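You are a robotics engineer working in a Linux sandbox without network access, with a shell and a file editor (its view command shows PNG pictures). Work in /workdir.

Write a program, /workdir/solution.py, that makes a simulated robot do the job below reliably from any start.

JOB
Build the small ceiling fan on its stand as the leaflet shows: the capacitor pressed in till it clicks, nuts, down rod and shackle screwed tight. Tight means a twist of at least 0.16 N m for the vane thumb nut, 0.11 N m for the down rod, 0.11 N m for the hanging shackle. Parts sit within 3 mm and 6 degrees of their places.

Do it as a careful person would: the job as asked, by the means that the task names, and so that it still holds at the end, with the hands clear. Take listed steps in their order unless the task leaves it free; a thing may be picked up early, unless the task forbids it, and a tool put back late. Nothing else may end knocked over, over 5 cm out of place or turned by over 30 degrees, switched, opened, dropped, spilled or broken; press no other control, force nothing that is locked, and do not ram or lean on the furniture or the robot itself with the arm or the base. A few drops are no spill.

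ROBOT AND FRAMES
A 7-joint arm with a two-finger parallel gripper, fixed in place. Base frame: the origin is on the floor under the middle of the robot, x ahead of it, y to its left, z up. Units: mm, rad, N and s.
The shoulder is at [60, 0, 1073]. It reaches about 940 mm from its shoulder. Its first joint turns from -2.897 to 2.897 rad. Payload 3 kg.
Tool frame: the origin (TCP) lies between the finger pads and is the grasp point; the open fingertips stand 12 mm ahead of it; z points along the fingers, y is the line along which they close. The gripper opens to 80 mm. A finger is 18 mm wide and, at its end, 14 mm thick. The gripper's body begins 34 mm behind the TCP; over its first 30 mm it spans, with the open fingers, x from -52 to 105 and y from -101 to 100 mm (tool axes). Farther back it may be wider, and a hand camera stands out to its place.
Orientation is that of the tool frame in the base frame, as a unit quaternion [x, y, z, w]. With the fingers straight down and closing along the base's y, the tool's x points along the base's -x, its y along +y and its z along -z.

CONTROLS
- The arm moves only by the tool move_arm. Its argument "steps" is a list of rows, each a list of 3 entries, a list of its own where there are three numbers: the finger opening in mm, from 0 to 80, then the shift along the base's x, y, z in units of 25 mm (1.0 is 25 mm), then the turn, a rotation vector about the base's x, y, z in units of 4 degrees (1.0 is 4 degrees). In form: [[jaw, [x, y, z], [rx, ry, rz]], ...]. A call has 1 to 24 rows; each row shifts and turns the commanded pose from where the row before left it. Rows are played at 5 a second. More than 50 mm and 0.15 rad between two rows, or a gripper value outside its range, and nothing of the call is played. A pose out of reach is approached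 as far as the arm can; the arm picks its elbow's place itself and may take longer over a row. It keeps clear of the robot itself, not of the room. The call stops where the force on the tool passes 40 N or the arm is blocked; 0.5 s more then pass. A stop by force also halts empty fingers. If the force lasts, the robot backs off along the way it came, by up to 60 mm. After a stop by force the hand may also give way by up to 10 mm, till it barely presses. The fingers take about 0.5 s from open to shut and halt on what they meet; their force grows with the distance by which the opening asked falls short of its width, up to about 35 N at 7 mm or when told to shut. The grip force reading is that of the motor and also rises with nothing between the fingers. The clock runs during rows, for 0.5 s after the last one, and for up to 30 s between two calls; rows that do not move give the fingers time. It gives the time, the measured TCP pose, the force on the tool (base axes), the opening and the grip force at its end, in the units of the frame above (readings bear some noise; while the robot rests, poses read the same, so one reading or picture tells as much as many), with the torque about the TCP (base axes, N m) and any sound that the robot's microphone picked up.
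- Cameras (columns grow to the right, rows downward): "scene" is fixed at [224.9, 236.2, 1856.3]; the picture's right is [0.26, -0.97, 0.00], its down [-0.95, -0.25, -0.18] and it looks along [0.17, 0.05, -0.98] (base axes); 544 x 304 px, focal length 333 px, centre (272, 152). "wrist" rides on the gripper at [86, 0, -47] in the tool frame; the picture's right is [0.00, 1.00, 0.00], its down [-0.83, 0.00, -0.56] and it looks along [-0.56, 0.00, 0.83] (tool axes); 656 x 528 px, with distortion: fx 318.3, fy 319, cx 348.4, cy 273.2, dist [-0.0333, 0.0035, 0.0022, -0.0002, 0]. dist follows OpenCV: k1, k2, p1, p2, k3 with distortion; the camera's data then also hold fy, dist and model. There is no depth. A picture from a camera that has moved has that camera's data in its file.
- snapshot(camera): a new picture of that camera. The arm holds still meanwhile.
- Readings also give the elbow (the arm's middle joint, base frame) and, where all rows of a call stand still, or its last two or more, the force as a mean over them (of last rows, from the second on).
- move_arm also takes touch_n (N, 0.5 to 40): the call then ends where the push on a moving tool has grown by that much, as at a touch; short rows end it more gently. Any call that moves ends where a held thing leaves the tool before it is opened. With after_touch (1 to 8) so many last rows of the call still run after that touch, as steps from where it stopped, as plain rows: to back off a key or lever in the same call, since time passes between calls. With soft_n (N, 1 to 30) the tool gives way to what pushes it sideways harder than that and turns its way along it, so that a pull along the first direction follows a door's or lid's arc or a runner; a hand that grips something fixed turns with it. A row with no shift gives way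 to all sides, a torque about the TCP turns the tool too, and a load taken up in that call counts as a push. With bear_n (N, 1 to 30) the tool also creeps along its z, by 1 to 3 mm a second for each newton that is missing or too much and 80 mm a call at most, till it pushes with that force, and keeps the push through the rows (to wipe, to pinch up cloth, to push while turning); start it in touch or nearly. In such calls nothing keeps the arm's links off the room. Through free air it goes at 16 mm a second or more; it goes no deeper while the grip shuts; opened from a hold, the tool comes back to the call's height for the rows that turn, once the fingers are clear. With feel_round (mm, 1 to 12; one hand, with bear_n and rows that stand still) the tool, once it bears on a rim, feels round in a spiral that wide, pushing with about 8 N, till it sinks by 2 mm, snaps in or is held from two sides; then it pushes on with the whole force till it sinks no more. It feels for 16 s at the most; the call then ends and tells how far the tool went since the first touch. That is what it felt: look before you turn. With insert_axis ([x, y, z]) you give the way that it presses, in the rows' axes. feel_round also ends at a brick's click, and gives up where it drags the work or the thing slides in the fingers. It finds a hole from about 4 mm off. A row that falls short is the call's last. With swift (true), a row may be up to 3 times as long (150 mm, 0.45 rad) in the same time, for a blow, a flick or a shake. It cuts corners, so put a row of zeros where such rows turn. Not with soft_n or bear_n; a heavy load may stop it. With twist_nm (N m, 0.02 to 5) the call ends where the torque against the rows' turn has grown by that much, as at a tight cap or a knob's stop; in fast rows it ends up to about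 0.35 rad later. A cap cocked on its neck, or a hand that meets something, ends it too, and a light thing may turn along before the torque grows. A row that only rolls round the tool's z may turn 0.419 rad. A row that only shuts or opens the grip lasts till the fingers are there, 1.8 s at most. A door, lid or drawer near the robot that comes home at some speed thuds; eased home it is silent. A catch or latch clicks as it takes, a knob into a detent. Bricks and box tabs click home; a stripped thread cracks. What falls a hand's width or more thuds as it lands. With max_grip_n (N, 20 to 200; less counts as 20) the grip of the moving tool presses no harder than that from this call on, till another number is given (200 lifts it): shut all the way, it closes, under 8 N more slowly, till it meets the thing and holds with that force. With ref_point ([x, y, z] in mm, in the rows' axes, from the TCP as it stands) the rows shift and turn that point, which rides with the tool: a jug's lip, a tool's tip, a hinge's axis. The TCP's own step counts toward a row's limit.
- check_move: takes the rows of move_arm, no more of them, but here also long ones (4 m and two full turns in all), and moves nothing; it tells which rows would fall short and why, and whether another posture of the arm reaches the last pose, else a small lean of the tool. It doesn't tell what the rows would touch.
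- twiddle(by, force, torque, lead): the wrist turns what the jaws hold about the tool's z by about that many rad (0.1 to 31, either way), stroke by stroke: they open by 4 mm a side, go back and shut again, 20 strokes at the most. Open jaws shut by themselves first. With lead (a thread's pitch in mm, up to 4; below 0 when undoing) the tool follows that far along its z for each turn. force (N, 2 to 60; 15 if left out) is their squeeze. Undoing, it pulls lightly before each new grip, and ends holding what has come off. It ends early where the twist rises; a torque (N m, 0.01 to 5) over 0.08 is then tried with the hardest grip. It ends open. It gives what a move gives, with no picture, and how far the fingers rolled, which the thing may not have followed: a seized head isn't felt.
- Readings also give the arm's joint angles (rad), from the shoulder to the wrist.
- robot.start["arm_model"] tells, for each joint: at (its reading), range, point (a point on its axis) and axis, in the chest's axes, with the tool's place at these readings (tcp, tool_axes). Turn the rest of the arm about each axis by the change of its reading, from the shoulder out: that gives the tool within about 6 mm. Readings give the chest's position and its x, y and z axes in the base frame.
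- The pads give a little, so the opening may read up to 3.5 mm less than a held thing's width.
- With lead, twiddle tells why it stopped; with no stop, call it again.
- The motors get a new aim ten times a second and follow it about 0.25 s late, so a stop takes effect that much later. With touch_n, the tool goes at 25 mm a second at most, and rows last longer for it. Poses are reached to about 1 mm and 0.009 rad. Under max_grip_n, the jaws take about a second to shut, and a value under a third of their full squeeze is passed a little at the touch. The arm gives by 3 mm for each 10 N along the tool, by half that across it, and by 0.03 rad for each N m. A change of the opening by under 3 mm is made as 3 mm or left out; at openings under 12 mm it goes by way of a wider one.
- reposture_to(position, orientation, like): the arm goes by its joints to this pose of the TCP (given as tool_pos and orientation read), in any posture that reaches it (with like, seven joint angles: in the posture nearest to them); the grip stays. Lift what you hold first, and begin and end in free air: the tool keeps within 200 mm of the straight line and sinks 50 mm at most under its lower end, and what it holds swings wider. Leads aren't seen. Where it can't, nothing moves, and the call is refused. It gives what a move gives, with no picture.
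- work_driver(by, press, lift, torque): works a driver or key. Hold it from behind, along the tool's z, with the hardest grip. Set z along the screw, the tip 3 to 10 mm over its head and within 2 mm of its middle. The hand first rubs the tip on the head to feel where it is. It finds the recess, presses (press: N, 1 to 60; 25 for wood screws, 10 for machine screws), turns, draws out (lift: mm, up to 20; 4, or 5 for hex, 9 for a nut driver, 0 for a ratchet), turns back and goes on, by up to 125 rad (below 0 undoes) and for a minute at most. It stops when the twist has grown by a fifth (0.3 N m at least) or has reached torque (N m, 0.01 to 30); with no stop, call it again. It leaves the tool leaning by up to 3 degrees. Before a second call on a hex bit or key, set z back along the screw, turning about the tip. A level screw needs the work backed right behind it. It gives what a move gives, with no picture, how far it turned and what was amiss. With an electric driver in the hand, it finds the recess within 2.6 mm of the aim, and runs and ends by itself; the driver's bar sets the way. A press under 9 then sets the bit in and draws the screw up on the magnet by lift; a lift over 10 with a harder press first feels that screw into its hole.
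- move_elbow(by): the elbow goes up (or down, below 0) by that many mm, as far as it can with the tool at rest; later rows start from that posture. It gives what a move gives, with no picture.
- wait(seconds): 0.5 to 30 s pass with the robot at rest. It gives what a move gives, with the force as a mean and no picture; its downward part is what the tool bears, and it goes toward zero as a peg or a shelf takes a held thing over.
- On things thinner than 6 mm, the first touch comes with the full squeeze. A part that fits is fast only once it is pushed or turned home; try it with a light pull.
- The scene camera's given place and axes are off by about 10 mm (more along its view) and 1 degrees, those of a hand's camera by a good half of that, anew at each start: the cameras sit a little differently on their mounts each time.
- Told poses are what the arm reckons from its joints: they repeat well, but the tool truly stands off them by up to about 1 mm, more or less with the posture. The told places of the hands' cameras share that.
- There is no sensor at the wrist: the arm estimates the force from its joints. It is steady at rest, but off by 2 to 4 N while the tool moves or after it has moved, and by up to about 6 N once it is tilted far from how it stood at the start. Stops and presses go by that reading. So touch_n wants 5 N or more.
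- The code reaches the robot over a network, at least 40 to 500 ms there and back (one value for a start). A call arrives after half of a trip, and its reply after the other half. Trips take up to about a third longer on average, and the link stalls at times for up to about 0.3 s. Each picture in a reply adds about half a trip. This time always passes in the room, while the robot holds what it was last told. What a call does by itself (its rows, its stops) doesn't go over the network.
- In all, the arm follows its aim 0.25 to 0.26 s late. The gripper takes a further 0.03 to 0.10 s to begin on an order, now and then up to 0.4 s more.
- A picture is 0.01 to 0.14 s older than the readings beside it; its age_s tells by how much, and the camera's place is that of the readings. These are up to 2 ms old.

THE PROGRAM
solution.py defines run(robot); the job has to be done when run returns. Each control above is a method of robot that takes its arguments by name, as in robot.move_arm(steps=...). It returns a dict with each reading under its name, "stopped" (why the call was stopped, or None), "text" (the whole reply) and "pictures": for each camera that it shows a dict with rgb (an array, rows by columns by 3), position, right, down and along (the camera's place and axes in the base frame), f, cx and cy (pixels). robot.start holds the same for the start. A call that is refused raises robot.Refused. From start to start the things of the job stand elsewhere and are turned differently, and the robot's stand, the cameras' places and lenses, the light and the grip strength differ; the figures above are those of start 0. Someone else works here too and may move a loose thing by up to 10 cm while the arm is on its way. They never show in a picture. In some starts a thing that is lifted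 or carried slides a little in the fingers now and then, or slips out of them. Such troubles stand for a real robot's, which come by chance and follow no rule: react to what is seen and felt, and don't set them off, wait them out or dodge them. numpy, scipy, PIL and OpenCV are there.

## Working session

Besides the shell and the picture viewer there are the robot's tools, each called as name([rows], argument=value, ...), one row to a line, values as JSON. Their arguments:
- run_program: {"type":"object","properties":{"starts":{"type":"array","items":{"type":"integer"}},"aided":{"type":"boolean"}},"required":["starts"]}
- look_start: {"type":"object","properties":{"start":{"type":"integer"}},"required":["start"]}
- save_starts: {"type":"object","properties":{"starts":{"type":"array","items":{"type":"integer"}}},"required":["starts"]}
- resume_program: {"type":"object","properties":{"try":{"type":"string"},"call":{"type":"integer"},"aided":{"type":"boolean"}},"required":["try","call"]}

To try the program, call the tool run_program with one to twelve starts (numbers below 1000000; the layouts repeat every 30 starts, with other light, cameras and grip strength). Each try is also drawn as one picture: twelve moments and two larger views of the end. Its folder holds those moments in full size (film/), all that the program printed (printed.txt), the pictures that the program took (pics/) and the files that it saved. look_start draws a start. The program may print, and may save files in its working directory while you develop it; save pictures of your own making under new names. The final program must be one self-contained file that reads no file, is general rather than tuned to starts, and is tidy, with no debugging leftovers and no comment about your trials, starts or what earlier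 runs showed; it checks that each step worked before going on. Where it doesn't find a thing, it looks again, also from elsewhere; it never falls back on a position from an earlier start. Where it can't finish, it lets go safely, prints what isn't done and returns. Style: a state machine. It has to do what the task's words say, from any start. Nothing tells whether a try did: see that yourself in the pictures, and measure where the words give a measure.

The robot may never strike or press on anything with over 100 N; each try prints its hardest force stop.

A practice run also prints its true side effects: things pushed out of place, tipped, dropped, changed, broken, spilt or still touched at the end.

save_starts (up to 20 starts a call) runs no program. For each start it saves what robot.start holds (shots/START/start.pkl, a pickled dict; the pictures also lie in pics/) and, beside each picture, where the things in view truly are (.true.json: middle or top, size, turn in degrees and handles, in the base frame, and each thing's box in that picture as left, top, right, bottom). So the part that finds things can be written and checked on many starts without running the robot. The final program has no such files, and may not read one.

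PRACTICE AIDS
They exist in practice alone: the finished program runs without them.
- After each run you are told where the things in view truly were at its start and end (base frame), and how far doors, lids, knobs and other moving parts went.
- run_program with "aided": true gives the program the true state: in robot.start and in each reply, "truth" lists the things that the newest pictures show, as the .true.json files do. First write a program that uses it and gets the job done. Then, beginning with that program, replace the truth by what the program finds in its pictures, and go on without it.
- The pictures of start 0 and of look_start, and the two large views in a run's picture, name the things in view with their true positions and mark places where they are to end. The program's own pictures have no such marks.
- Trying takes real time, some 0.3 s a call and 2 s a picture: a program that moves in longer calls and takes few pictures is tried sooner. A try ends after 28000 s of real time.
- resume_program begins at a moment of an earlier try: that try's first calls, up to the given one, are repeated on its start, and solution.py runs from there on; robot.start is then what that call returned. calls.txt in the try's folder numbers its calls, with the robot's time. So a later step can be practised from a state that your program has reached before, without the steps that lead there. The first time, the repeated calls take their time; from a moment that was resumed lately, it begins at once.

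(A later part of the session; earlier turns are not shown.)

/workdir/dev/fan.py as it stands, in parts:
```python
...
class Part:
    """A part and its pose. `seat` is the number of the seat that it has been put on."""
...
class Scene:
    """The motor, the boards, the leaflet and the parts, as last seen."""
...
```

```bash
cd /workdir; cat src/40_vision.py src/50_arm.py src/60_world.py
```

```text
# ------------------------------------------------------------------------------ vision

def told_camera(data):
    return pose(data["position"], turn(turn_vector(np.c_[data["right"], data["down"], data["along"]])))


class Picture:
    """A picture without its lens distortion. A wrist picture knows the tool's pose and opening."""

    BINS = 8

    def __init__(self, data, camera, tool=None, opening=80.0):
        self.lens = np.array([[data["f"], 0, data["cx"]], [0, data.get("fy", data["f"]), data["cy"]], [0, 0, 1]])
        self.size = data["rgb"].shape[1::-1]
        maps = cv2.initUndistortRectifyMap(self.lens, np.array(data.get("dist", [0.0] * 5)), None, self.lens,
                                           self.size, cv2.CV_32FC1)
        self.rgb = cv2.remap(data["rgb"].astype(np.float32), *maps, cv2.INTER_CUBIC).clip(0, 255)
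        self.image = cv2.GaussianBlur(np.sqrt(self.rgb + 8), (0, 0), 0.6)
        self.camera, self.tool, self.responses = camera, tool, {}
        self.screens = [] if tool is None else [(fingers(round(opening), 1.5), tool)]

    @property
    def eye(self):
        return self.camera[:3, 3]

    def homogeneous(self, points):
        return place(inverse(self.camera), points) @ self.lens.T

    def pixels(self, points):
        seen = self.homogeneous(points)
        return seen[..., :2] / np.maximum(seen[..., 2:], 1)

    def shows(self, points, screens=()):
        """Which points lie within the picture and behind neither the fingers nor the screens."""
        pixels = self.pixels(points)
        shown = ((pixels > 3) & (pixels < np.subtract(self.size, 4))).all(1)
        for shape, frame in [*self.screens, *screens]:
            back = inverse(frame)
            shown[shown] = ~shape.hides(place(back, points[shown]), place(back, self.eye))
        return shown

    def sample(self, image, pixels):
        return cv2.remap(image, pixels.astype(np.float32), None, cv2.INTER_LINEAR, borderMode=cv2.BORDER_REPLICATE)

    def tints(self, points):
        """The colour at each point, as logarithms: red over green, green over blue, and brightness."""
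        pixels = self.pixels(points)[:, None]
        rgb = np.vstack([self.sample(self.rgb, pixels[k:k + 30000])[:, 0] for k in range(0, len(points), 30000)])
        return np.log(rgb + 4) @ np.array([[1, 0, 1 / 3], [-1, 1, 1 / 3], [0, -1, 1 / 3]])

    def edges_across(self, pixels, normals, reach):
        """The offsets and strengths of the edges that cross each normal within `reach` pixels."""
        offsets = np.arange(-reach - 1, reach + 1.1, 0.5)
        line = pixels[:, None] + offsets[:, None] * normals[:, None]
        sideways = normals[:, None, ::-1] * (1, -1)
        profile = sum(self.sample(self.image, line + side * sideways) for side in (-1.2, 0, 1.2)) / 3
        slope = length(profile[:, 2:] - profile[:, :-2])
        before, middle, after = slope[:, :-2], slope[:, 1:-1], slope[:, 2:]
        peaks = offsets[2:-2] + 0.25 * (before - after) / np.minimum(before - 2 * middle + after, -1e-6)
        strengths = ((middle > before) & (middle >= after)) * edge_strength(middle)
        return np.where(strengths > 0, peaks, 0), strengths

    def response(self, spread):
        """For each direction and pixel, how strong an edge of that direction is within `spread` pixels."""
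        if spread not in self.responses:
            du, dv = (cv2.Sobel(self.image, -1, *order, scale=1 / 8) for order in ((1, 0), (0, 1)))
            uu, uv, vv = (cv2.blur(np.sum(a * b, 2), (3, 3)) for a, b in ((du, du), (du, dv), (dv, dv)))
            strength, direction = edge_strength(np.sqrt(uu + vv + 1e-6)), np.arctan2(2 * uv, uu - vv) / 2
            window = cv2.getStructuringElement(cv2.MORPH_ELLIPSE, (2 * spread + 1,) * 2)
            layers = [strength * np.cos(direction - angle) ** 8 for angle in circle(self.BINS) / 2]
            self.responses[spread] = np.stack([
                0.6 * cv2.dilate(layer, window) + 0.4 * cv2.GaussianBlur(cv2.dilate(layer, None), (0, 0), spread / 2)
                for layer in layers]).astype(np.float32)
        return self.responses[spread]


def edge_strength(slope):
    return np.clip((slope - 0.15) / 0.55, 0, 1)


class Evidence:
    """The picture edges near a shape's own edges, and how a change of pose would move the latter."""

    def __init__(self, shape, frame, pictures, screens, reach):
        parts, middle = [], place(frame, shape.middle)
        for picture in pictures:
            points, pieces = shape.edges(place(inverse(frame), picture.eye))
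            points, pieces = place(frame, points), pieces @ frame[:3, :3].T
            shown = picture.shows(points, screens)
            if not shown.any():
                continue
            points, pixels = points[shown], picture.pixels(points[shown])
            along = picture.pixels(points + pieces[shown] / 10) - pixels
            normals = unit(along)[:, ::-1] * (1, -1)
            pull = np.stack([np.sum((picture.pixels(points + axis / 10) - pixels) * normals, 1) * 10
                             for axis in np.eye(3)], 1)
            axes = picture.camera[:3, :3]
            effect = np.c_[pull, np.cross(points - middle, pull),
                           -pull @ axes, -np.cross(points - picture.eye, pull) @ axes]
            parts.append((effect, length(along) * 10, *picture.edges_across(pixels, normals, reach)))
        nothing = (np.zeros((0, 12)), np.zeros(0), np.zeros((0, 4 * reach + 1)), np.zeros((0, 4 * reach + 1)))
        self.effect, self.spans, self.offsets, self.strengths = map(np.concatenate, zip(nothing, *parts))
        self.reach = reach

    def nearness(self, shifts, width):
        return self.strengths * np.exp(-0.5 * ((self.offsets - shifts[:, None]) / width) ** 2)

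    def score(self):
        """The share of the shape's edges that the pictures show in their place."""
        found = self.nearness(np.zeros(len(self.spans)), 1.0).max(1, initial=0)
        return found @ self.spans / (self.spans.sum() + 20)

    def solve(self, stiffness, strain):
        """The change that lays the edges on the picture's, against a spring that is already strained."""
        effect, change = self.effect[:, :len(strain)], np.zeros(len(strain))
        for width in np.geomspace(self.reach / 2, max(self.reach / 6, 0.6), 10):
            near = self.nearness(effect @ change, width)
            weighted = effect * (self.spans / (near.sum(1) + 0.3))[:, None]
            change = np.linalg.solve(weighted.T @ (effect * near.sum(1)[:, None]) + stiffness,
                                     weighted.T @ np.sum(near * self.offsets, 1) - stiffness @ strain)
        return change


def spring(shifts, turns, axes=np.eye(3)):
    """The stiffness that lets a pose shift and turn by about that much along and about the axes."""
    both = np.kron(np.eye(2), axes)
    return both @ np.diag(1 / np.r_[shifts, turns] ** 2) @ both.T


FREE = spring((5, 5, 5), (0.3, 0.3, 0.3))
STANDING = spring((10, 10, 0.001), (1e-5, 1e-5, 0.3))


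def nudged(shape, frame, change):
    middle = place(frame, shape.middle)
    return pose(middle + change[:3], turn(change[3:6])) @ pose(-middle) @ frame


def refine(shape, frame, pictures, stiffness=FREE, screens=(), reaches=(5, 3, 2)):
    """The pose near `frame` that fits the pictures best, and its score."""
    strain = np.zeros(6)
    for reach in reaches:
        change = Evidence(shape, frame, pictures, screens, reach).solve(stiffness, strain)
        frame, strain = nudged(shape, frame, change), strain + change
    return frame, Evidence(shape, frame, pictures, screens, 2).score()


def calibrate(shape, frame, pictures, reaches=(24, 16, 12, 8, 6, 4, 3, 2, 2)):
    """Fit a thing's pose and the camera's place on the hand together, and correct the pictures."""
    stiffness, strain = np.zeros((12, 12)), np.zeros(12)
    stiffness[:6, :6], stiffness[6:, 6:] = STANDING, spring((8, 8, 8), (0.02, 0.02, 0.02))
    for reach in reaches:
        change = Evidence(shape, frame, pictures, (), reach).solve(stiffness, strain)
        frame, strain = nudged(shape, frame, change), strain + change
        for picture in pictures:
            picture.camera = picture.camera @ pose(change[6:9], turn(change[9:]))
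    return frame, Evidence(shape, frame, pictures, (), 2).score()


DIRECTIONS = sphere(200)


@functools.cache
def template(shape, direction):
    """Some edges of a shape as they show from afar, about its middle."""
    points, pieces = shape.edges(shape.middle + DIRECTIONS[direction] * max(300, 3 * shape.radius))
    reach = np.cumsum(length(np.cross(pieces, DIRECTIONS[direction])))
    chosen = np.searchsorted(reach, np.linspace(0.01, 0.99, 56) * reach[-1])
    return points[chosen] - shape.middle, unit(pieces[chosen])


def match(shape, axes, middles, pictures, spread):
    """How well the pictures bear out the shape with axes[k] and its middle at middles[k, m]."""
    centre = middles.mean((0, 1))
    total, weight = np.zeros(middles.shape[:2]), np.full(middles.shape[:2], 0.3)
    for picture in pictures:
        shown = picture.shows(middles[0])
        if not shown.any():
            continue
        directions = (unit(picture.eye - centre) @ axes @ DIRECTIONS.T).argmax(1)
        points, pieces = (np.stack(part) @ np.swapaxes(axes, 1, 2)
                          for part in zip(*(template(shape, int(k)) for k in directions)))
        along = picture.pixels(centre + points + pieces) - picture.pixels(centre + points)
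        bins = np.round((bearing(along) / np.pi + 0.5) * Picture.BINS).astype(np.int32) % Picture.BINS
        scale = picture.lens[0, 0] / length(picture.eye - centre)
        response = picture.response(int(np.clip(round(spread * scale), 1, 8)))
        width, height = picture.size
        offsets = (points @ picture.camera[:3, :3] @ picture.lens.T).astype(np.float32)
        origins = picture.homogeneous(middles).astype(np.float32)
        for k in range(len(axes)):
            u, v, depth = (origins[k, :, None, c] + offsets[k, :, c] for c in range(3))
            depth = np.maximum(depth, 1)
            cells = ((v / depth + 0.5).clip(0, height - 1).astype(np.int32) * width
                     + (u / depth + 0.5).clip(0, width - 1).astype(np.int32) + bins[k] * width * height)
            total[k] += response.take(cells).mean(1) * shown
        weight += shown
    return total / weight


def search(shape, axes, spots, pictures, spread, count, apart=0.0):
    """The best few poses in which the shape, with one of the axes, rests under its middle on a spot.

    The poses differ in their axes or lie a little apart; with `apart`, they lie that far apart.
    """
    if not len(spots):
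        return []
    rises = np.multiply.outer(-((shape.surface(4.0) - shape.middle) @ axes[:, 2].T).min(0), Z)
    tiles = np.unique((spots[:, :2] - spots[:, :2].min(0)) // 150, axis=0, return_inverse=True)[1].ravel()
    scores, best = np.zeros((len(axes), len(spots))), []
    for tile in range(tiles.max() + 1):
        scores[:, tiles == tile] = match(shape, axes, spots[tiles == tile] + rises[:, None], pictures, spread)
    while len(best) < count and scores.max() > 0:
        k, m = np.unravel_index(scores.argmax(), scores.shape)
        best.append(pose(spots[m] + rises[k], axes[k]) @ pose(-shape.middle))
        alike = (length((axes - axes[k]).reshape(-1, 9)) < 0.6) | (apart > 0)
        scores[alike[:, None] & (length(spots - spots[m]) < (apart or 4 * spread))] = 0
    return best


def best_fit(shape, frames, pictures, *settings, **named):
    """Refine each of the poses, and give the best with its score."""
    fits = [refine(shape, frame, pictures, *settings, **named) for frame in frames]
    return max(fits, key=lambda fit: fit[1], default=(None, 0.0))


def patch(centre, half, spacing, heights):
    """Spots in a square about a point, at each of the heights."""
    offsets = np.arange(-half, half + 0.01, spacing)
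    return grid(centre[0] + offsets, centre[1] + offsets, np.array(heights, float))


# ----------------------------------------------------------------------------- the arm

def pointing_down(yaw, lean=np.zeros(3)):
    """Tool axes with the camera on the side opposite to `yaw`, then leant by a rotation vector."""
    return turn(lean) @ about(Z, yaw) @ np.diag([-1.0, 1.0, -1.0])


def yaw_and_lean(tool):
    lean = swing(-Z, tool[..., :3, 2])
    return bearing(-(turn(-lean) @ tool[..., :3, :3])[..., 0]), lean


class Kinematics:
    """Foretells the arm's posture for many tool poses at once."""

    def __init__(self, start):
        model, chest = start["arm_model"], np.array(start["chest position"])
        self.rest, self.range = np.array(model["at"]), np.array(model["range"])
        self.points, self.axes = np.array(model["point"]) + chest, unit(model["axis"])
        self.tool = pose(model["tcp"] + chest, turn(turn_vector(np.array(model["tool_axes"]).T)))
        self.shoulder = self.points[1]
        self.reach = length(np.diff(self.points[[1, 3, 5]], axis=0)).sum()

    def forward(self, joints):
        """The joints' points and axes and the tool's pose."""
        frame, points, axes = pose(np.zeros((len(joints), 3))), [], []
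        for point, axis, change in zip(self.points, self.axes, (joints - self.rest).T):
            points.append(frame[:, :3, :3] @ point + frame[:, :3, 3])
            axes.append(frame[:, :3, :3] @ axis)
            rotation = about(axis, change)
            frame = frame @ pose(point - rotation @ point, rotation)
        return np.stack(points, 1), np.stack(axes, 1), frame @ self.tool

    def step(self, joints, goals):
        points, axes, tool = self.forward(joints)
        error = np.c_[(goals - tool)[:, :3, 3] / 300,
                      turn_vector(goals[:, :3, :3] @ np.swapaxes(tool[:, :3, :3], 1, 2))]
        effect = np.concatenate([np.cross(axes, tool[:, None, :3, 3] - points) / 300, axes], 2)
        effect[:, 2] = 0
        gram = np.swapaxes(effect, 1, 2) @ effect + 1e-3 * np.eye(6)
        change = (effect @ np.linalg.solve(gram, error[..., None]))[..., 0]
        change /= np.maximum(1, np.abs(change).max(1, keepdims=True) / 0.5)
        return np.clip(joints + change, *self.range.T), length(error)

    def roll(self, tool):
        """The tool's yaw against the arm's own bearing, on the turn that the last joint can make."""
        middle = -self.range[6].mean()
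        return wrap(yaw_and_lean(tool)[0] - bearing(tool[..., :3, 3] - self.shoulder), middle)

    def postures(self, tools):
        """Joint angles for each tool pose, and whether they reach it."""
        yaw, lean = yaw_and_lean(tools)
        joints = np.tile([0, 0.5, 0, 1.6, 0, 1.04, 0], (len(tools), 1))
        joints[:, 0], joints[:, 6] = bearing(tools[:, :3, 3] - self.shoulder), -self.roll(tools)
        for share in np.linspace(-0.1, 2, 16).clip(0, 1):
            joints, error = self.step(joints, pose(tools[:, :3, 3], pointing_down(yaw, share * lean)))
        return joints, error < 0.004

    def at_ease(self, joints, wrist, angle, distance):
        """Whether the postures keep that far from the joints' stops and from a stretched arm."""
        room = np.minimum(joints - self.range[:, 0], self.range[:, 1] - joints).min(1)
        return (room > angle) & (length(wrist - self.shoulder) < self.reach - distance)

    def links(self, joints):
        """The middles of the balls that wrap the wrist and the forearm, and the wrist's own middle."""
        points, axes, tool = self.forward(joints)
        elbow, wrist, across = points[:, 3], points[:, 5], axes[:, 5]
        flange = tool[:, :3, 3] - 210 * tool[:, :3, 2]
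        forearm = [wrist + (elbow - wrist) * share + across * side for share in (0, 0.25, 0.5) for side in (-60, 60)]
        return np.stack([flange, wrist, *forearm], 1), wrist


class Slipped(Exception):
    """The held part has left the fingers."""


class Blocked(Exception):
    """The arm did not get where it was sent."""


class Arm:
    """The robot's controls in terms of poses."""

    STILL = [[0, 0, 0], [0, 0, 0]]

    def __init__(self, robot):
        self.robot, self.kinematics = robot, Kinematics(robot.start)
        self.opening, self.mount = 80.0, CAMERA_MOUNT
        self.read(robot.start)
        self.camera_offset = self.told_tool(robot.start["pictures"]["wrist"])[:3, 3] - self.position

    @staticmethod
    def told_tool(picture):
        return told_camera(picture) @ inverse(CAMERA_MOUNT)

    def read(self, reply):
        self.position = np.array(reply["tool_pos"], float)
        self.tool = pose(self.position, Rotation.from_quat(reply["orientation"]).as_matrix())
        self.joints, self.width = np.array(reply["joint angles"]), reply["width"]
        self.force = np.array(reply.get("mean force", reply["force"]))
        self.stopped, self.text = reply["stopped"], reply["text"]

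    def rows(self, start, poses):
        rows = []
        for goal in poses:
            shift, rotation = (goal - start)[:3, 3], turn_vector(goal[:3, :3] @ start[:3, :3].T)
            rows.append([float(self.opening), (shift / 25).tolist(), (rotation / (4 * DEG)).tolist()])
            start = goal
        return rows

    def play(self, rows, **options):
        self.read(self.robot.move_arm(steps=rows, **options))

    def follow(self, poses, stride=45.0, **options):
        """Go through the poses by straight lines. Tells whether the arm went on to the end."""
        path = [self.tool]
        for goal in poses:
            start = path[-1]
            shift, rotation = (goal - start)[:3, 3], turn_vector(goal[:3, :3] @ start[:3, :3].T)
            count = int(max(length(shift) / stride, length(rotation) / 0.135)) + 1
            shares = np.arange(1, count + 1)[:, None] / count
            path.extend(pose(start[:3, 3] + shares * shift, turn(shares * rotation) @ start[:3, :3]))
        for first in range(1, len(path), 24):
            self.play(self.rows(self.tool if first == 1 else path[first - 1], path[first:first + 24]), **options)
            if self.stopped:
                return False
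        return True

    def travel(self, goal, heights, load=None):
        """Go to a pose over all that is in the way. `load` are the points of a held part."""
        arrived = self.follow(route(self, goal, heights, load), 45.0 if load is None else 30.0)
        if not arrived or length(self.position - goal[:3, 3]) > 8:
            raise Blocked(self.stopped or "the pose is out of reach")

    def grip(self, opening):
        self.opening = opening
        self.play([[float(opening), *self.STILL]] * 2)

    def picture(self):
        data = self.robot.snapshot(camera="wrist")["pictures"]["wrist"]
        tool = pose(-self.camera_offset) @ self.told_tool(data)
        return Picture(data, tool @ self.mount, tool, self.width)


# --------------------------------------------------------------- free space and routes

class HeightMap:
    """The height of the highest thing over each spot of the table."""

    CELL, CORNER, SIZE = 2.0, np.array([-500.0, -1100.0]), (850, 1100)
    LINK_RADIUS = 62.0

    def __init__(self, clouds, lowest=TABLE):
        self.tops = np.full(self.SIZE, lowest, np.float32)
        for points in clouds:
            np.maximum.at(self.tops, self.cells(points), points[:, 2])
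        self.widened = {}

    def cells(self, points):
        return tuple(((points[..., k] - self.CORNER[k]) / self.CELL + 0.5).astype(int).clip(0, self.SIZE[k] - 1)
                     for k in (0, 1))

    def under(self, points):
        return self.tops[self.cells(points)]

    def spread(self, margin):
        if margin not in self.widened:
            cells = round(margin / self.CELL)
            square = cv2.dilate(self.tops, None, iterations=round(0.42 * cells))
            self.widened[margin] = cv2.dilate(square, cv2.getStructuringElement(cv2.MORPH_CROSS, (3, 3)),
                                              iterations=cells - round(0.42 * cells))
        return self.widened[margin]

    def gap(self, points, margin):
        """How far the lowest of the points stands over all that is within `margin` of it sideways."""
        return (points[..., 2] - self.spread(margin)[self.cells(points)]).min(-1)

    def gap_of(self, frames, points, margin):
        """The same for the points of a body in each of many poses."""
        to_cells = np.diag([1 / self.CELL, 1 / self.CELL, 1, 1]) @ pose((*(self.CELL / 2 - self.CORNER), 0))
        points = np.c_[points, np.ones(len(points))].T.astype(np.float32)
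        x, y, z = ((to_cells @ frames)[:, k].astype(np.float32) @ points for k in range(3))
        return (z - self.spread(margin).take(x.astype(np.int32) * self.SIZE[1] + y.astype(np.int32), mode="clip")).min(1)

    def link_gap(self, links):
        return np.minimum(self.gap(links, 36) - self.LINK_RADIUS, self.gap(links, 60) - 0.6 * self.LINK_RADIUS)


def route(arm, goal, heights, load=None, clearance=18.0):
    """Poses that lead straight up, across as low as is safe, and straight down to the goal."""
    kinematics, start = arm.kinematics, arm.tool
    first = wrap(kinematics.roll(start), -arm.joints[6])
    ends = np.array([np.r_[tool[:3, 3], roll, yaw_and_lean(tool)[1]]
                     for tool, roll in ((start, first), (goal, kinematics.roll(goal)))])
    change = ends[1] - ends[0]
    count = int(max(length(change[:2]) / 10, length(change[3:]) / 0.05, 1)) + 2
    way = ends[0] + np.outer(np.linspace(0, 1, count), change)
    poses = pose(way[:, :3], pointing_down(way[:, 3] + bearing(way[:, :3] - kinematics.shoulder), way[:, 4:]))
    body = [HAND.surface(14.0), fingers(round(max(arm.width, arm.opening))).surface(8.0)]
    body = np.vstack(body if load is None else body + [load])
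    gap = np.minimum(heights.gap_of(poses, body, 16),
                     heights.link_gap(kinematics.links(kinematics.postures(poses)[0])[0]))
    needed = way[:, 2] + np.maximum(clearance - gap, 0)
    arch = needed.copy()
    for a, b in itertools.combinations(range(count), 2):
        arch[a:b + 1] = np.maximum(arch[a:b + 1], np.linspace(needed[a], needed[b], b - a + 1))
    poses[:, 2, 3] = arch
    chosen = sorted({*range(0, count, 2), count - 1})
    return [*poses[chosen], goal]


def viewpoint(arm, heights, target, distance, azimuth, slant):
    """A free tool pose that shows the target from about that side, or None."""
    tries = grid(np.arange(0, 200, 20), np.array([1, 0.6, 0.2, -0.5]), circle(24))
    further, share, roll = tries.T
    toward = -(heading(azimuth) * np.sin(slant * share)[:, None] + np.outer(np.cos(slant * share), Z))
    axes = turn(swing(Z, toward)) @ about(Z, roll) @ about(X, -7 * DEG)
    tools = pose(target - toward * (distance + further)[:, None], axes) @ inverse(CAMERA_MOUNT)
    joints, reached = arm.kinematics.postures(tools)
    links, wrist = arm.kinematics.links(joints)
    body = np.vstack([HAND.surface(14.0), fingers(round(arm.opening)).surface(8.0)])
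    free = np.minimum(heights.gap_of(tools, body, 16), heights.link_gap(links)) > 15
    free &= reached & arm.kinematics.at_ease(joints, wrist, 0.25, 20)
    lean = length(yaw_and_lean(tools)[1])
    cost = further / 60 + 2 * (1 - share) + 2 * lean ** 2 + 0.1 * np.abs(joints[:, 6] - arm.joints[6])
    return tools[np.where(free, cost, np.inf).argmin()] if free.any() else None
```

```bash
cd /workdir; cat src/70_scene.py src/80_planner.py src/85_eyes.py
```

```text
# --------------------------------------------------------------- what is known of the table

@dataclasses.dataclass(eq=False)
class Part:
    """A part and its pose. `seat` is the number of the seat that it has been put on."""

    kind: Kind
    frame: np.ndarray
    seat: int = None
    done: bool = False

    @property
    def middle(self):
        return place(self.frame, self.kind.shape.middle)


def cloud(bodies):
    return [place(frame, shape.surface(1.4)) for shape, frame in bodies]


def spun(shape, frame, axis, angle):
    """The pose turned about one of its own axes, through the shape's middle."""
    return frame @ pose(shape.middle, about(axis, angle)) @ pose(-shape.middle)


class Scene:
    """The motor, the boards, the leaflet and the parts, as last seen."""

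    def __init__(self):
        self.motor, self.white = None, np.zeros(3)
        self.boards, self.pegs, self.leaflets, self.parts = [], [], [], []
        self.table = np.zeros((0, 3))

    def of_kind(self, kind):
        return [part for part in self.parts if part.kind is kind]

    def bodies(self, *but):
        """The motor and the parts: all that can hide a part."""
        return [(MOTOR, self.motor)] + [(part.kind.shape, part.frame) for part in self.parts if part not in but]

    def missing(self):
        return [kind for kind in EASIEST_SEEN_FIRST if len(self.of_kind(kind)) < len(kind.seats)]

    def heights(self, *but, wary=False):
        """The height map. A wary one reckons with each missing part standing anywhere."""
        fixtures = [(shape, frame) for shape, frames in
                    ((BOARD, self.boards), (BOARD_PEG, self.pegs), (LEAFLET, self.leaflets)) for frame in frames]
        heights = HeightMap(cloud(fixtures + self.bodies(*but)))
        for kind in self.missing() if wary else ():
            heights.tops = np.maximum(heights.tops, np.float32(VANE_RESTS + 2 * kind.shape.middle[2]))
        return heights

    def seat(self, kind, number):
        return self.motor @ kind.seats[number]

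    def move_motor(self, frame):
        for part in self.parts:
            if part.seat is not None:
                part.frame = frame @ inverse(self.motor) @ part.frame
        self.motor = frame

    def floor(self, kind=None):
        """The heights at which a part of that kind lies: on the table, a board or the motor."""
        boards = [(BOARD, raised(board, (kind is VANES) * (VANE_RESTS - BOARD_TOP))) for board in self.boards]
        return HeightMap(cloud(boards + [(MOTOR_TOP_FACE, self.motor)]))

    def mark_pegs(self):
        """The parts board has a peg under the rod, and one at the next corner."""
        board = self.boards[1]
        corners = board @ turns(4) @ pose((85, 85, 0))
        under_rod = [k for k in range(4) for rod in self.of_kind(RODS) if length((corners[k] - rod.frame)[:3, 3]) < 10]
        self.pegs = list(corners[[under_rod[0], under_rod[0] - 1]] if under_rod else corners)

    def coloured(self, limits, tints):
        tints = tints - self.white
        return ((tints > limits[0]) & (tints < limits[1])).all(-1)

    def looks_like(self, kind, frame, pictures):
        core = place(frame, kind.core)
        seen = [picture.tints(core)[picture.shows(core)] for picture in pictures]
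        return any(self.coloured(kind.tints, np.median(tints, 0)) for tints in seen if len(tints))

    def taken(self, kind, frame, *but):
        """Whether a known part already fills that place."""
        own = place(frame, kind.shape.surface(4.0))[::3]
        for part in self.parts:
            if part not in but and length(part.middle - place(frame, kind.shape.middle)) < 150:
                close = length(own[:, None] - place(part.frame, part.kind.shape.surface(4.0))[::3]) < 4
                if max(close.any(0).mean(), close.any(1).mean()) > 0.3:
                    return True
        return False

    def likely_spots(self, kind, spots, pictures):
        """The spots on the floor that are free of known parts and near something of the kind's colour."""
        floor, known = self.floor(kind), HeightMap(cloud(self.bodies()[1:]))
        spots = spots + np.outer(floor.under(spots) - spots[:, 2], Z)
        probes = spots + min(kind.shape.middle[2], 25 if kind.shape.radius > 40 else 12) * Z
        likely = np.zeros(floor.SIZE, np.uint8)
        for picture in pictures:
            likely[floor.cells(probes[self.coloured(kind.tints, picture.tints(probes)) & picture.shows(probes)])] = 1
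        free = (known.under(spots) <= spots[:, 2]) | (known.under(spots) > MOTOR_TOP) & (spots[:, 2] < MOTOR_TOP - 1)
        return spots[free & (cv2.dilate(likely, None, iterations=6)[floor.cells(spots)] > 0)]

    def find(self, kind, spots, pictures):
        """Add the parts of a kind that are not yet known and show over the spots."""
        wanted, shape = len(kind.seats) - len(self.of_kind(kind)), kind.shape
        if not wanted:
            return
        rough = search(shape, kind.attitudes, self.likely_spots(kind, spots, pictures), pictures,
                       3, 2 * wanted + 3, apart=min(shape.radius, 35))
        fits = [self.fit_near(kind, place(frame, shape.middle), 6, pictures) for frame in rough
                if not self.taken(kind, frame)]
        for frame, score in sorted(fits, key=lambda fit: -fit[1]):
            if len(self.of_kind(kind)) < len(kind.seats) and self.believable(kind, frame, score, pictures):
                self.parts.append(Part(kind, frame))

    def confirm(self, part, pictures):
        """Measure a part again. Tells whether it still shows about where it was."""
        kind, screens = part.kind, self.bodies(part)
        frame, score = refine(kind.shape, part.frame, pictures, screens=screens, reaches=(8, 5, 3, 2))
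        frame, score = self.settled(kind, frame, score, pictures, screens, self.floor(kind))
        found = self.believable(kind, frame, score, pictures, part)
        part.frame = frame if found else part.frame
        return found

    def in_view(self, part, pictures):
        points = place(part.frame, part.kind.shape.surface(4.0))[::5]
        return [picture for picture in pictures if picture.shows(points, self.bodies(part)).mean() > 0.7]

    def review(self, pictures, centre, radius):
        """Forget the loose parts near a point that the pictures should show and do not."""
        for part in list(self.parts):
            if part.seat is None and length((part.middle - centre)[:2]) < radius:
                showing = self.in_view(part, pictures)
                if len(showing) > 1 and not self.confirm(part, showing):
                    self.parts.remove(part)

    def believable(self, kind, frame, score, pictures, *but):
        return score > kind.least_score and self.looks_like(kind, frame, pictures) and not self.taken(kind, frame, *but)

    def fit_near(self, kind, middle, half, pictures, *but):
        """The best pose of a part of that kind, lying in any way, with its middle about there."""
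        shape, screens, floor = kind.shape, self.bodies(*but), self.floor(kind)
        levels = np.unique(floor.under(patch(middle, 12, 12, [0])).round(1))
        frames = search(shape, kind.attitudes, patch(middle, half, 2, levels), pictures, 1.5, 3)
        frame, score = best_fit(shape, frames, pictures, screens=screens, reaches=(4, 3, 2))
        if score < 0.8 * kind.least_score:
            return frame, score
        rival = spun(shape, frame, X, np.pi) if kind.round else spun(shape, frame, Z, np.pi / 2)
        frame, score = best_fit(shape, [frame, rival], pictures, screens=screens, reaches=(4, 3, 2))
        return self.settled(kind, frame, score, pictures, screens, floor)

    @staticmethod
    def settled(kind, frame, score, pictures, screens, floor):
        """The pose squared up and set down on the floor, if that fits the pictures about as well."""
        shape = kind.shape
        quarters = turn(swing(frame[2, :3], np.round(frame[2, :3]))).T if not kind.round else None
        axes = frame[:3, :3] @ quarters if not kind.round else stood(unit(frame[:3, 2] * (
            (0, 0, 1) if abs(frame[2, 2]) > 0.7 else (1, 1, 0))))
        square = pose(place(frame, shape.middle), axes) @ pose(-shape.middle)
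        gap = floor.gap(place(square, shape.surface(4.0)), 0)
        if abs(gap) < 4.5 and length(swing(axes[:, 2], frame[:3, 2])) < 9 * DEG:
            square, square_score = refine(shape, raised(square, -gap), pictures, STANDING, screens)
            if square_score > score - 0.07:
                return square, square_score
        return frame, score


# ---------------------------------------------------------------------- choosing the grip

PAD_MIDDLE = 3.0
MOST_LEAN = 58 * DEG
REGRIP_COST = 4.0


@dataclasses.dataclass(eq=False)
class Plan:
    """How to take a part (`grip` is the tool in its frame), and where to set it aside, if at all."""

    hold: Hold
    grip: np.ndarray
    tool: np.ndarray
    cost: float
    aside: np.ndarray = None


@functools.cache
def grips(kind, hold, cramped):
    """The tool's poses in the part's frame for a hold, and their costs. Cramped ones use the pads' ends."""
    found, costs = [], []
    leans = np.arange(hold.leans[0], hold.leans[1] + 1, 4) * DEG
    offsets = itertools.product((0, 3, 6, 8.5), (-5, 0, 5)) if cramped else ((0, 0), (3, 0), (6, 0))
    for spin, lean, (back, side) in itertools.product(hold.spins, leans, offsets):
        axes = about(Z, spin * DEG) @ about(Y, lean) @ pointing_down(0.0)
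        grip = pose(hold.centre - axes @ (side, 0, PAD_MIDDLE + back), axes)
        points = place(inverse(grip), kind.shape.surface(3.0))
        behind = points[points[:, 2] < -5] - 4 * Z
        if not (HAND.contains(behind).any() or fingers(round(hold.opening)).contains(points).any()):
            found.append(grip)
            costs.append(0.5 * abs(np.sin(lean / 2)) + 0.03 * (back - 3) ** 2 + 0.2 * abs(side))
    return np.array(found), np.array(costs) + 3 * (hold is not kind.holds[0])


def backed(hold, tools, by):
    """Tool poses drawn back along the way by which the open fingers come onto a part."""
    closing = tools[..., :3, 1]
    return pose(by * (-tools[..., :3, 2] if hold.wall else unit(Z - closing * closing[..., 2:]))) @ tools


def room(tools, opening, heights, spare=0):
    """How far the hand could sink from each pose, keeping its least distance plus `spare` sideways."""
    gaps = [np.minimum(heights.gap_of(some, fingers(round(opening)).surface(3.5), 2 + spare) - 1.4,
                       heights.gap_of(some, HAND.surface(12.0), 8 + 2 * spare) - 4 - spare)
            for some in np.array_split(tools, len(tools) // 50 + 1)]
    return np.concatenate(gaps)


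def ease(kinematics, tools, heights):
    """The cost of the arm's posture at each tool pose; infinite where it will not do."""
    joints, reached = kinematics.postures(tools)
    links, wrist = kinematics.links(joints)
    cost = 2 * length(yaw_and_lean(tools)[1]) ** 2 + 0.1 * (joints[:, 6] - kinematics.range[6].mean()) ** 2
    for angle, distance in ((0.6, 60), (0.4, 35), (0.25, 20)):
        cost += 0.7 * ~kinematics.at_ease(joints, wrist, angle, distance)
    usable = reached & kinematics.at_ease(joints, wrist, 0.15, 8) & (heights.link_gap(links) > 5)
    return np.where(usable, cost, np.inf)


def turning_pose(kinematics, kind, frame, heights):
    """The upright tool pose for screwing a part, and its cost."""
    tools = pose(frame[:3, 3] + kind.thread[2] * Z, pointing_down(circle(24)))
    cost = ease(kinematics, tools, heights)
    return tools[cost.argmin()], cost.min()


class Planner:
    """Finds the cheapest way for one part to its seat: in one grip, or by way of resting places."""

    def __init__(self, kinematics, scene, part, seat):
        self.kinematics, self.scene, self.part, self.kind, self.seat = kinematics, scene, part, part.kind, seat
        self.heights = scene.heights(part)

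    def reaching(self, hold, frames, some_grips, may_rise=0.0, most_slope=0.8):
        """For each grip, the least cost over the part's poses, and the tool's pose for that."""
        tools = (frames[None] @ some_grips[:, None]).reshape(-1, 4, 4)
        cost, rise = np.full(len(tools), np.inf), np.zeros(len(tools))
        live = np.flatnonzero((-tools[:, 2, 2] > np.cos(MOST_LEAN)) & (np.abs(tools[:, 2, 1]) < most_slope))
        rise[live] = np.maximum(-room(tools[live], hold.opening, self.heights), 0)
        live, tools = live[rise[live] <= may_rise], raised(tools, rise)
        live = live[room(backed(hold, tools[live], 15), hold.opening, self.heights) >= 0]
        if len(live):
            cost[live] = ease(self.kinematics, tools[live], self.heights) + rise[live] / 60 + 4 * tools[live, 2, 1] ** 2
            live = live[np.isfinite(cost[live])]
            for spare in (2, 6):
                cost[live] += room(tools[live], hold.opening, self.heights, spare) < -0.01
        best = np.arange(len(some_grips)) * len(frames) + cost.reshape(len(some_grips), -1).argmin(1)
        return cost[best], tools[best]

    def seating(self, hold, some_grips):
        """The costs and tool poses for putting the part on its seat, as far down as it goes in the hand."""
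        kind = self.kind
        frames = raised(self.seat, 0.0 if kind.snaps else kind.rest) @ turns(1 if kind is VANES else 24)
        cost, tools = self.reaching(hold, frames, some_grips, kind.entry - 20 if kind.slides else 1.5)
        camera_outward = np.sum(tools[:, :3, 0] * self.seat[:3, 0], 1) > 0
        return cost + (kind is VANES) * camera_outward, tools

    def resting(self, hold, frame, some_grips):
        return self.reaching(hold, frame @ turns(min(self.kind.symmetry, 12)), some_grips, most_slope=0.25)

    def places(self):
        """Free poses for the part: upright near the motor's rim, upright or lying on the parts board."""
        shape, heights, scene = self.kind.shape, self.heights, self.scene
        upright = turns(1 if self.kind.round else 4)
        lying = pose(axes=stood(heading(circle(8)))) @ pose(-shape.middle)
        rim = place(scene.motor, 74 * heading(circle(3)))
        board = np.vstack([place(board, patch((0, 0), 80, 20, [0])) for board in scene.boards[1:]])
        crowding = -sum(np.maximum(heights.gap(board[:, None], margin), -60) for margin in (24, 40, 60, 90))
        frames = [pose(spot) @ upright for spot in rim if shape.radius < 35]
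        for _ in range(2):
            spot = board[crowding.argmin()]
            frames.append(pose(spot) @ np.concatenate([upright, lying]))
            crowding = crowding + 1000 * (length(board - spot) < 70)
        frames, points = np.concatenate(frames), shape.surface(4.0)
        frames = raised(frames, 0.3 - scene.floor().gap_of(frames, points, 0))
        return frames[(heights.gap_of(frames, points, 6) > -0.5) & (self.kind is not VANES)]

    def values(self):
        """For each resting place, the cost of getting from there to the seat."""
        if self.seat is None:
            return 3 * tilt(self.places)
        options = [(hold, *grips(self.kind, hold, False)) for hold in self.kind.holds]
        final = np.concatenate([self.seating(hold, some)[0] for hold, some, _ in options])
        there = np.array([np.concatenate([self.resting(hold, frame, some)[0] + cost for hold, some, cost in options])
                          for frame in self.places]).reshape(-1, len(final))
        onward = final
        for _ in range(3):
            values = (there + onward).min(1) + REGRIP_COST
            onward = np.minimum(final, (there + values[:, None]).min(0, initial=np.inf))
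        return values

    def setting_aside(self, hold, some_grips):
        """For each grip, the cost of going on by way of a resting place, and that place."""
        costs = np.full((len(self.places) + 1, len(some_grips)), np.inf)
        for k in np.flatnonzero(np.isfinite(self.values)):
            costs[k] = self.resting(hold, self.places[k], some_grips)[0] + self.values[k]
        return costs.min(0), np.concatenate([self.places, [pose()]])[costs.argmin(0)]

    def plan(self, cramped, aside):
        frame, plans = self.part.frame, []
        frames = (pose(frame[:3, 3], stood(frame[:3, 2])) if self.kind.round else frame) @ turns(self.kind.symmetry)
        for hold in self.kind.holds:
            some, cost = grips(self.kind, hold, cramped)
            first, tools = self.reaching(hold, frames, some)
            live = np.flatnonzero(np.isfinite(first))
            if len(live):
                onward, places = (self.setting_aside if aside else self.seating)(hold, some[live])
                total = cost[live] + first[live] + onward
                best = total.argmin()
                plans.append(Plan(hold, some[live[best]], tools[live[best]], total[best], places[best] if aside else None))
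        return min((plan for plan in plans if np.isfinite(plan.cost)), key=lambda plan: plan.cost, default=None)

    def best(self):
        """The plan to follow, or None if the part cannot be taken."""
        ways = [(False, False), (False, True), (True, False), (True, True)]
        plans = (self.plan(cramped, aside) for cramped, aside in ways if aside or self.seat is not None)
        return next(filter(None, plans), None)


# -------------------------------------------------------------------------- looking about

class NotFound(Exception):
    """A thing does not show where it was looked for."""


class Lookout:
    """Takes the wrist camera round the table and keeps the scene up to date."""

    ALL_ROUND = ((180, 25), (90, 25), (0, 12), (-90, 25))
    MOTOR_VIEWS = ((180, 0, 230), (90, 35, 190), (0, 25, 190), (-90, 35, 190), (180, 55, 190), (180, 30, 160))
    TALLEST = TABLE + 270

    def __init__(self, arm, scene):
        self.arm, self.scene, self.overviews = arm, scene, []
        self.shoulder = arm.kinematics.shoulder

    def look(self, target, distance, sides, heights):
        """Pictures of a point from sides given as (degrees round from the far side, degrees of slant)."""
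        pictures = []
        for azimuth, slant in sides:
            tool = viewpoint(self.arm, heights, target, distance,
                             bearing(target - self.shoulder) + azimuth * DEG, slant * DEG)
            if tool is not None:
                self.arm.travel(tool, heights)
                pictures.append(self.arm.picture())
        return pictures

    def within_reach(self, spots):
        distance = length((spots - self.shoulder)[:, :2])
        return spots[(distance > 280) & (distance < 1000)]

    def guess_motor(self):
        """Where the fixed camera seems to show the motor, and the score."""
        data = self.arm.robot.snapshot(camera="scene")["pictures"]["scene"]
        picture = Picture(data, told_camera(data))
        spots = self.within_reach(patch(self.shoulder, 1000, 8, [TABLE]))
        frames = search(MOTOR, about(Z, circle(20) / 3), spots[picture.shows(spots)], [picture], 5, 8, apart=60)
        return best_fit(MOTOR, frames, [picture], STANDING, reaches=(3, 2))

    def find_motor(self):
        """Find the motor and the leaflet roughly, from high up. The arm steps aside if it is in the way."""
        heights = HeightMap([], self.TALLEST)
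        facing = bearing(self.arm.position - self.shoulder)
        for aside in (0.8, -0.8, 1.5, -1.5, 0):
            guess, score = self.guess_motor()
            if score > 0.6:
                self.overviews = self.look(guess[:3, 3] - 72 * Z, 520, [(180, 15)], heights)
                frames = search(MOTOR, about(Z, circle(30) / 3), patch(guess[:3, 3], 72, 4, [TABLE]), self.overviews, 4, 3)
                motor, score = best_fit(MOTOR, frames, self.overviews, spring((10, 10, 10), (0.01, 0.01, 0.3)))
                if score > 0.5:
                    break
            turned = np.clip(facing + aside, -2.2, 2.2)
            self.arm.travel(pose(self.shoulder + 450 * heading(turned) + 60 * Z, pointing_down(turned)), heights)
        else:
            raise NotFound("the motor")
        self.scene.motor = raised(levelled(motor), MOTOR_TOP - motor[2, 3])
        for side in (0.6, -0.6):
            beside = self.shoulder + about(Z, side) @ (guess[:3, 3] - self.shoulder) * 0.96
            self.overviews += self.look(np.r_[beside[:2], TABLE], 520, [(180, 15)], heights)
        self.find_leaflet(spare=30)

    def find_leaflet(self, spare=0.0):
        """Enter the leaflet, `spare` nearer than it shows. Unseen, it is reckoned with all along the back."""
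        motor = self.scene.motor[:3, 3] - 72 * Z
        outward = bearing(motor - self.shoulder)
        spots = patch(motor + 250 * heading(outward), 240, 6, [TABLE])
        frames = search(LEAFLET, about(Z, outward + np.arange(-50, 51, 2) * DEG), spots, self.overviews, 5, 6)
        frame, score = best_fit(LEAFLET, frames, self.overviews, STANDING, self.scene.bodies(), reaches=(8, 5, 3, 2))
        assumed = pose(motor, about(Z, outward)) @ pose([(150, -200, 0), (150, 200, 0)])
        self.scene.leaflets = [frame @ pose(-spare * X)] if score > 0.55 else list(assumed)

    def measure_motor(self):
        """Measure the motor closely, and with it the camera's place on the hand and the colour of white."""
        scene, pictures = self.scene, []
        heights = scene.heights()
        heights.tops = np.maximum(heights.tops, np.float32(TABLE + 180) * (
            length(grid(*map(np.arange, heights.SIZE)) - np.array(heights.cells(scene.motor[:3, 3])))
            .reshape(heights.SIZE) > 190 / heights.CELL))
        for azimuth, slant, distance in self.MOTOR_VIEWS:
            pictures += self.look(scene.motor[:3, 3], distance, [(azimuth, slant)], heights)
        frame, score = calibrate(MOTOR, scene.motor, pictures)
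        if score < 0.55 or len(pictures) < 4:
            raise NotFound("the motor")
        frame = best_fit(MOTOR, frame @ turns(3), pictures, STANDING)[0]
        scene.motor = calibrate(MOTOR, frame, pictures, reaches=(3, 2))[0]
        self.arm.mount = inverse(pictures[0].tool) @ pictures[0].camera
        scene.white = np.median(np.vstack([picture.tints(place(frame, ring(62, 0))) for picture in pictures]), 0)
        for picture in self.overviews:
            picture.camera = picture.tool @ self.arm.mount
        self.find_leaflet()

    def find_boards(self):
        """Find the two boards, the vanes' first, and the bare table."""
        scene, pictures = self.scene, self.overviews
        spots = self.within_reach(patch(scene.motor[:3, 3], 600, 6, [TABLE]))
        spots = spots[np.abs(length(spots - scene.motor[:3, 3]) - 400) < 190]
        fits = [refine(BOARD, frame, pictures, STANDING)
                for frame in search(BOARD, about(Z, circle(30) / 4), spots, pictures, 5, 5, apart=200)]
        wooden = [(frame, score) for frame, score in fits if score > 0.5 and self.share(frame, WOOD) > 0.5]
        if len(wooden) < 2:
            raise NotFound("the boards")
        boards = [frame for frame, _ in sorted(wooden, key=lambda fit: -fit[1])[:2]]
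        scene.boards = sorted(boards, key=lambda board: -self.share(board, RED_BROWN))
        scene.table = self.bare_table(self.within_reach(patch(scene.motor[:3, 3], 700, 5, [TABLE])))

    def share(self, board, tints):
        """The share of a board's top that has such a colour."""
        spots = place(board, patch((0, 0), 110, 5, [0]))
        return np.concatenate([self.scene.coloured(tints, picture.tints(spots)[picture.shows(spots)])
                               for picture in self.overviews]).mean()

    def bare_table(self, spots):
        """The spots that have the colour of the table round the stand."""
        sample = place(self.scene.motor, np.vstack([radius * heading(circle(3)) - 72 * Z for radius in (130, 140)]))
        colour = np.median(self.overviews[0].tints(sample), 0)
        alike = [(np.abs(picture.tints(spots) - colour) < (0.1, 0.16, 1.2)).all(1) & picture.shows(spots)
                 for picture in self.overviews]
        return spots[np.any(alike, 0)]

    def survey(self, centre, kinds, half=210, sides=ALL_ROUND):
        """Look over the table round a point: correct or forget the loose parts there, and find new ones."""
        scene = self.scene
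        pictures = self.look(centre, 330, sides, scene.heights(wary=True))
        scene.review(pictures, centre, half)
        for kind in scene.missing():
            if kind in kinds and pictures:
                scene.find(kind, self.within_reach(patch(centre, half, 4, [TABLE])), pictures)
        return pictures

    def survey_boards(self):
        vanes, others = (board[:3, 3] for board in self.scene.boards)
        self.survey(others, EASIEST_SEEN_FIRST[1:])
        self.survey(vanes, [VANES], 150, [(120, 20), (-120, 20)])
        self.scene.mark_pegs()
```

```bash
cd /workdir; cat dev/collect2.py; cat dev/ds.py; for s in 11 12 13 14 15 27; do echo == $s; cat runs/014_start$s/log.txt | head -40; done
```

```text
import pickle,sys,traceback,time
def run(robot):
    sys.stdout=open("log.txt","w"); np.set_printoptions(precision=2,suppress=True,linewidth=200)
    out={'start':robot.start,'pics':[],'truth':[]}; tag=['']
    arm=Arm(robot); S=Scene(); L=Lookout(arm,S)
    def picture():
        o=robot.snapshot(camera='wrist'); d=o['pictures']['wrist']; out['truth']+=o.get('truth',[])
        tool=pose(-arm.camera_offset)@arm.told_tool(d)
        out['pics'].append(dict(tag=tag[0],data=d,tool=tool,width=arm.width,told=arm.tool,joints=arm.joints))
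        return Picture(d,tool@arm.mount,tool,arm.width)
    arm.picture=picture
    try:
        for tag[0],f in (('over',L.find_motor),('motor',L.measure_motor),('b',L.find_boards),('parts',L.survey_boards)):
            t=time.process_time(); f(); print(tag[0],'%.0f'%(time.process_time()-t))
    except Exception: traceback.print_exc(file=sys.stdout)
    out['scene']=dict(motor=S.motor,white=S.white,boards=S.boards,pegs=S.pegs,leaflets=S.leaflets,table=S.table,parts=[(p.kind.name,p.frame) for p in S.parts],mount=arm.mount)
    sys.stdout.flush(); pickle.dump(out,open('scene.pkl','wb'))
import pickle,glob,cv2,numpy as np
np.set_printoptions(precision=2,suppress=True,linewidth=200)
def starts(): return sorted({int(f.split('_start')[1].split('/')[0]) for f in glob.glob('/workdir/runs/*/set.pkl')})
def load(s): return pickle.load(open(sorted(glob.glob(f'/workdir/runs/*_start{s}/set.pkl'))[-1],'rb'))
def sheet(ims,cols,f='/workdir/view/a.png',scale=1):
    ims=[cv2.resize(i,None,fx=scale,fy=scale,interpolation=cv2.INTER_AREA if scale<1 else cv2.INTER_CUBIC) for i in ims]
    h=max(i.shape[0] for i in ims); w=max(i.shape[1] for i in ims)
    ims=[cv2.copyMakeBorder(i if i.ndim==3 else cv2.cvtColor(i,cv2.COLOR_GRAY2BGR),0,h-i.shape[0],0,w-i.shape[1],0) for i in ims]
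    while len(ims)%cols: ims.append(np.zeros_like(ims[0]))
    cv2.imwrite(f,np.vstack([np.hstack(ims[i:i+cols]) for i in range(0,len(ims),cols)]))
def bgr(p): return np.ascontiguousarray(p['data']['rgb'][:,:,::-1])
def label(im,t): cv2.putText(im,t,(4,16),0,.5,(0,255,255),1); return im
import fan as F
def pics(d,tag,mount=None):
    return [F.Picture(p['data'],p['tool']@(F.CAMERA_MOUNT if mount is None else mount),p['tool'],p['width']) for p in d['pics'] if p['tag']==tag]
def draw(p,things,size=None,S=1,text=''):
    uv=[]
    for sh,M in things:
        P=F.place(M,sh.edges(F.place(F.inverse(M),p.eye))[0]); uv.append(p.pixels(P[p.shows(P)]))
    uv=np.vstack(uv) if uv else np.zeros((0,2))
    im=(255*(p.rgb[:,:,::-1]/255.)**.7).astype('u1'); o=np.zeros(2)
    if size and len(uv):
        m=((uv.min(0)+uv.max(0))/2).astype(int); h=int(np.ptp(uv,axis=0).max()/2*1.1+8)
        im=cv2.copyMakeBorder(im,h,h,h,h,0)[m[1]:m[1]+2*h,m[0]:m[0]+2*h]; o=m-h; S=size/(2*h)
    im=cv2.resize(im,(size,size) if size else None,fx=S,fy=S,interpolation=cv2.INTER_CUBIC)
    for q in (uv-o+.5)*S-.5: cv2.circle(im,tuple((q*16).astype(int).tolist()),16,(255,0,255),-1,cv2.LINE_AA,4)
    return label(im,text)
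== 11
over 5
motor 4
b 1
parts 38
== 12
over 6
motor 4
b 1
parts 36
== 13
over 5
motor 4
b 1
parts 38
== 14
over 5
motor 4
b 1
parts 37
== 15
over 5
motor 4
b 1
parts 40
== 27
over 6
motor 4
b 1
parts 37
```

```bash
cd /workdir/dev; cat > sc.py <<'EOF'
import pickle,glob,numpy as np,fan as F,ds
def starts(): return sorted({int(f.split('_start')[1].split('/')[0]) for f in glob.glob('/workdir/runs/*/scene.pkl')})
def load(s): return pickle.load(open(sorted(glob.glob(f'/workdir/runs/*_start{s}/scene.pkl'))[-1],'rb'))
K={k.name:k for k in F.LEAFLET_ORDER}
def scene(d):
    S=F.Scene(); c=d['scene']
    S.motor,S.white,S.boards,S.pegs,S.leaflets,S.table=c['motor'],c['white'],c['boards'],c['pegs'],c['leaflets'],c['table']
    S.parts=[F.Part(K[n],f.copy()) for n,f in c['parts']]
    return S
EOF
python - <<'EOF'
import sc
d=sc.load(11)
print(len(d['truth']))
seen={}
for t in d['truth']: seen[t['name']]=t
for k,v in seen.items(): print(v)
EOF
```

```text
223
{'name': 'fan motor', 'centre': [589.0, 490.0, 785.0], 'size': [332.0, 287.0, 90.0], 'yaw': -45.0, 'tilt': 0, 'foot_top_z': [740.0, 830.0]}
{'name': 'fan vane', 'centre': [346.0, 584.0, 766.0], 'size': [214.0, 56.0, 12.0], 'yaw': 42.0, 'tilt': 0, 'foot_top_z': [760.0, 772.0]}
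{'name': 'motor canopy', 'centre': [788.0, 260.0, 782.0], 'size': [87.0, 87.0, 68.0], 'yaw': -45.0, 'tilt': 0, 'foot_top_z': [748.0, 816.0]}
{'name': 'rod sleeve', 'centre': [672.0, 245.0, 763.0], 'size': [28.0, 28.0, 30.0], 'yaw': -177.0, 'tilt': 0, 'foot_top_z': [748.0, 778.0]}
{'name': 'ceiling canopy', 'centre': [728.0, 62.0, 772.0], 'size': [78.0, 78.0, 48.0], 'yaw': 130.0, 'tilt': 0, 'foot_top_z': [748.0, 796.0]}
{'name': 'vane thumb nut', 'centre': [798.0, 387.0, 747.0], 'size': [25.0, 25.0, 14.0], 'yaw': 148.0, 'tilt': 0, 'foot_top_z': [740.0, 754.0]}
{'name': 'capacitor', 'centre': [725.0, 200.0, 758.0], 'size': [20.0, 20.0, 36.0], 'yaw': -22.0, 'tilt': 90, 'foot_top_z': [748.0, 768.0]}
{'name': 'down rod', 'centre': [866.0, 201.0, 832.0], 'size': [18.0, 18.0, 169.0], 'yaw': -45.0, 'tilt': 0, 'foot_top_z': [748.0, 917.0]}
{'name': 'hanging shackle', 'centre': [694.0, 151.0, 761.0], 'size': [30.0, 26.0, 50.0], 'yaw': -44.0, 'tilt': 90, 'foot_top_z': [748.0, 774.0]}
{'name': 'parts board', 'centre': [286.0, 645.0, 750.0], 'size': [250.0, 250.0, 20.0], 'yaw': -48.0, 'tilt': 0, 'foot_top_z': [740.0, 760.0]}
{'name': 'leaflet', 'centre': [864.0, 664.0, 873.0], 'size': [420.0, 193.0, 265.0], 'yaw': -44.0, 'tilt': 0, 'foot_top_z': [740.0, 1005.0]}
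{'name': 'shower cap pack', 'centre': [151.0, 767.0, 749.0], 'size': [58.0, 40.0, 18.0], 'yaw': -51.0, 'tilt': 0, 'foot_top_z': [740.0, 758.0]}
{'name': 'sewing kit', 'centre': [236.0, 851.0, 748.0], 'size': [60.0, 36.0, 16.0], 'yaw': -40.0, 'tilt': 0, 'foot_top_z': [740.0, 756.0]}
```

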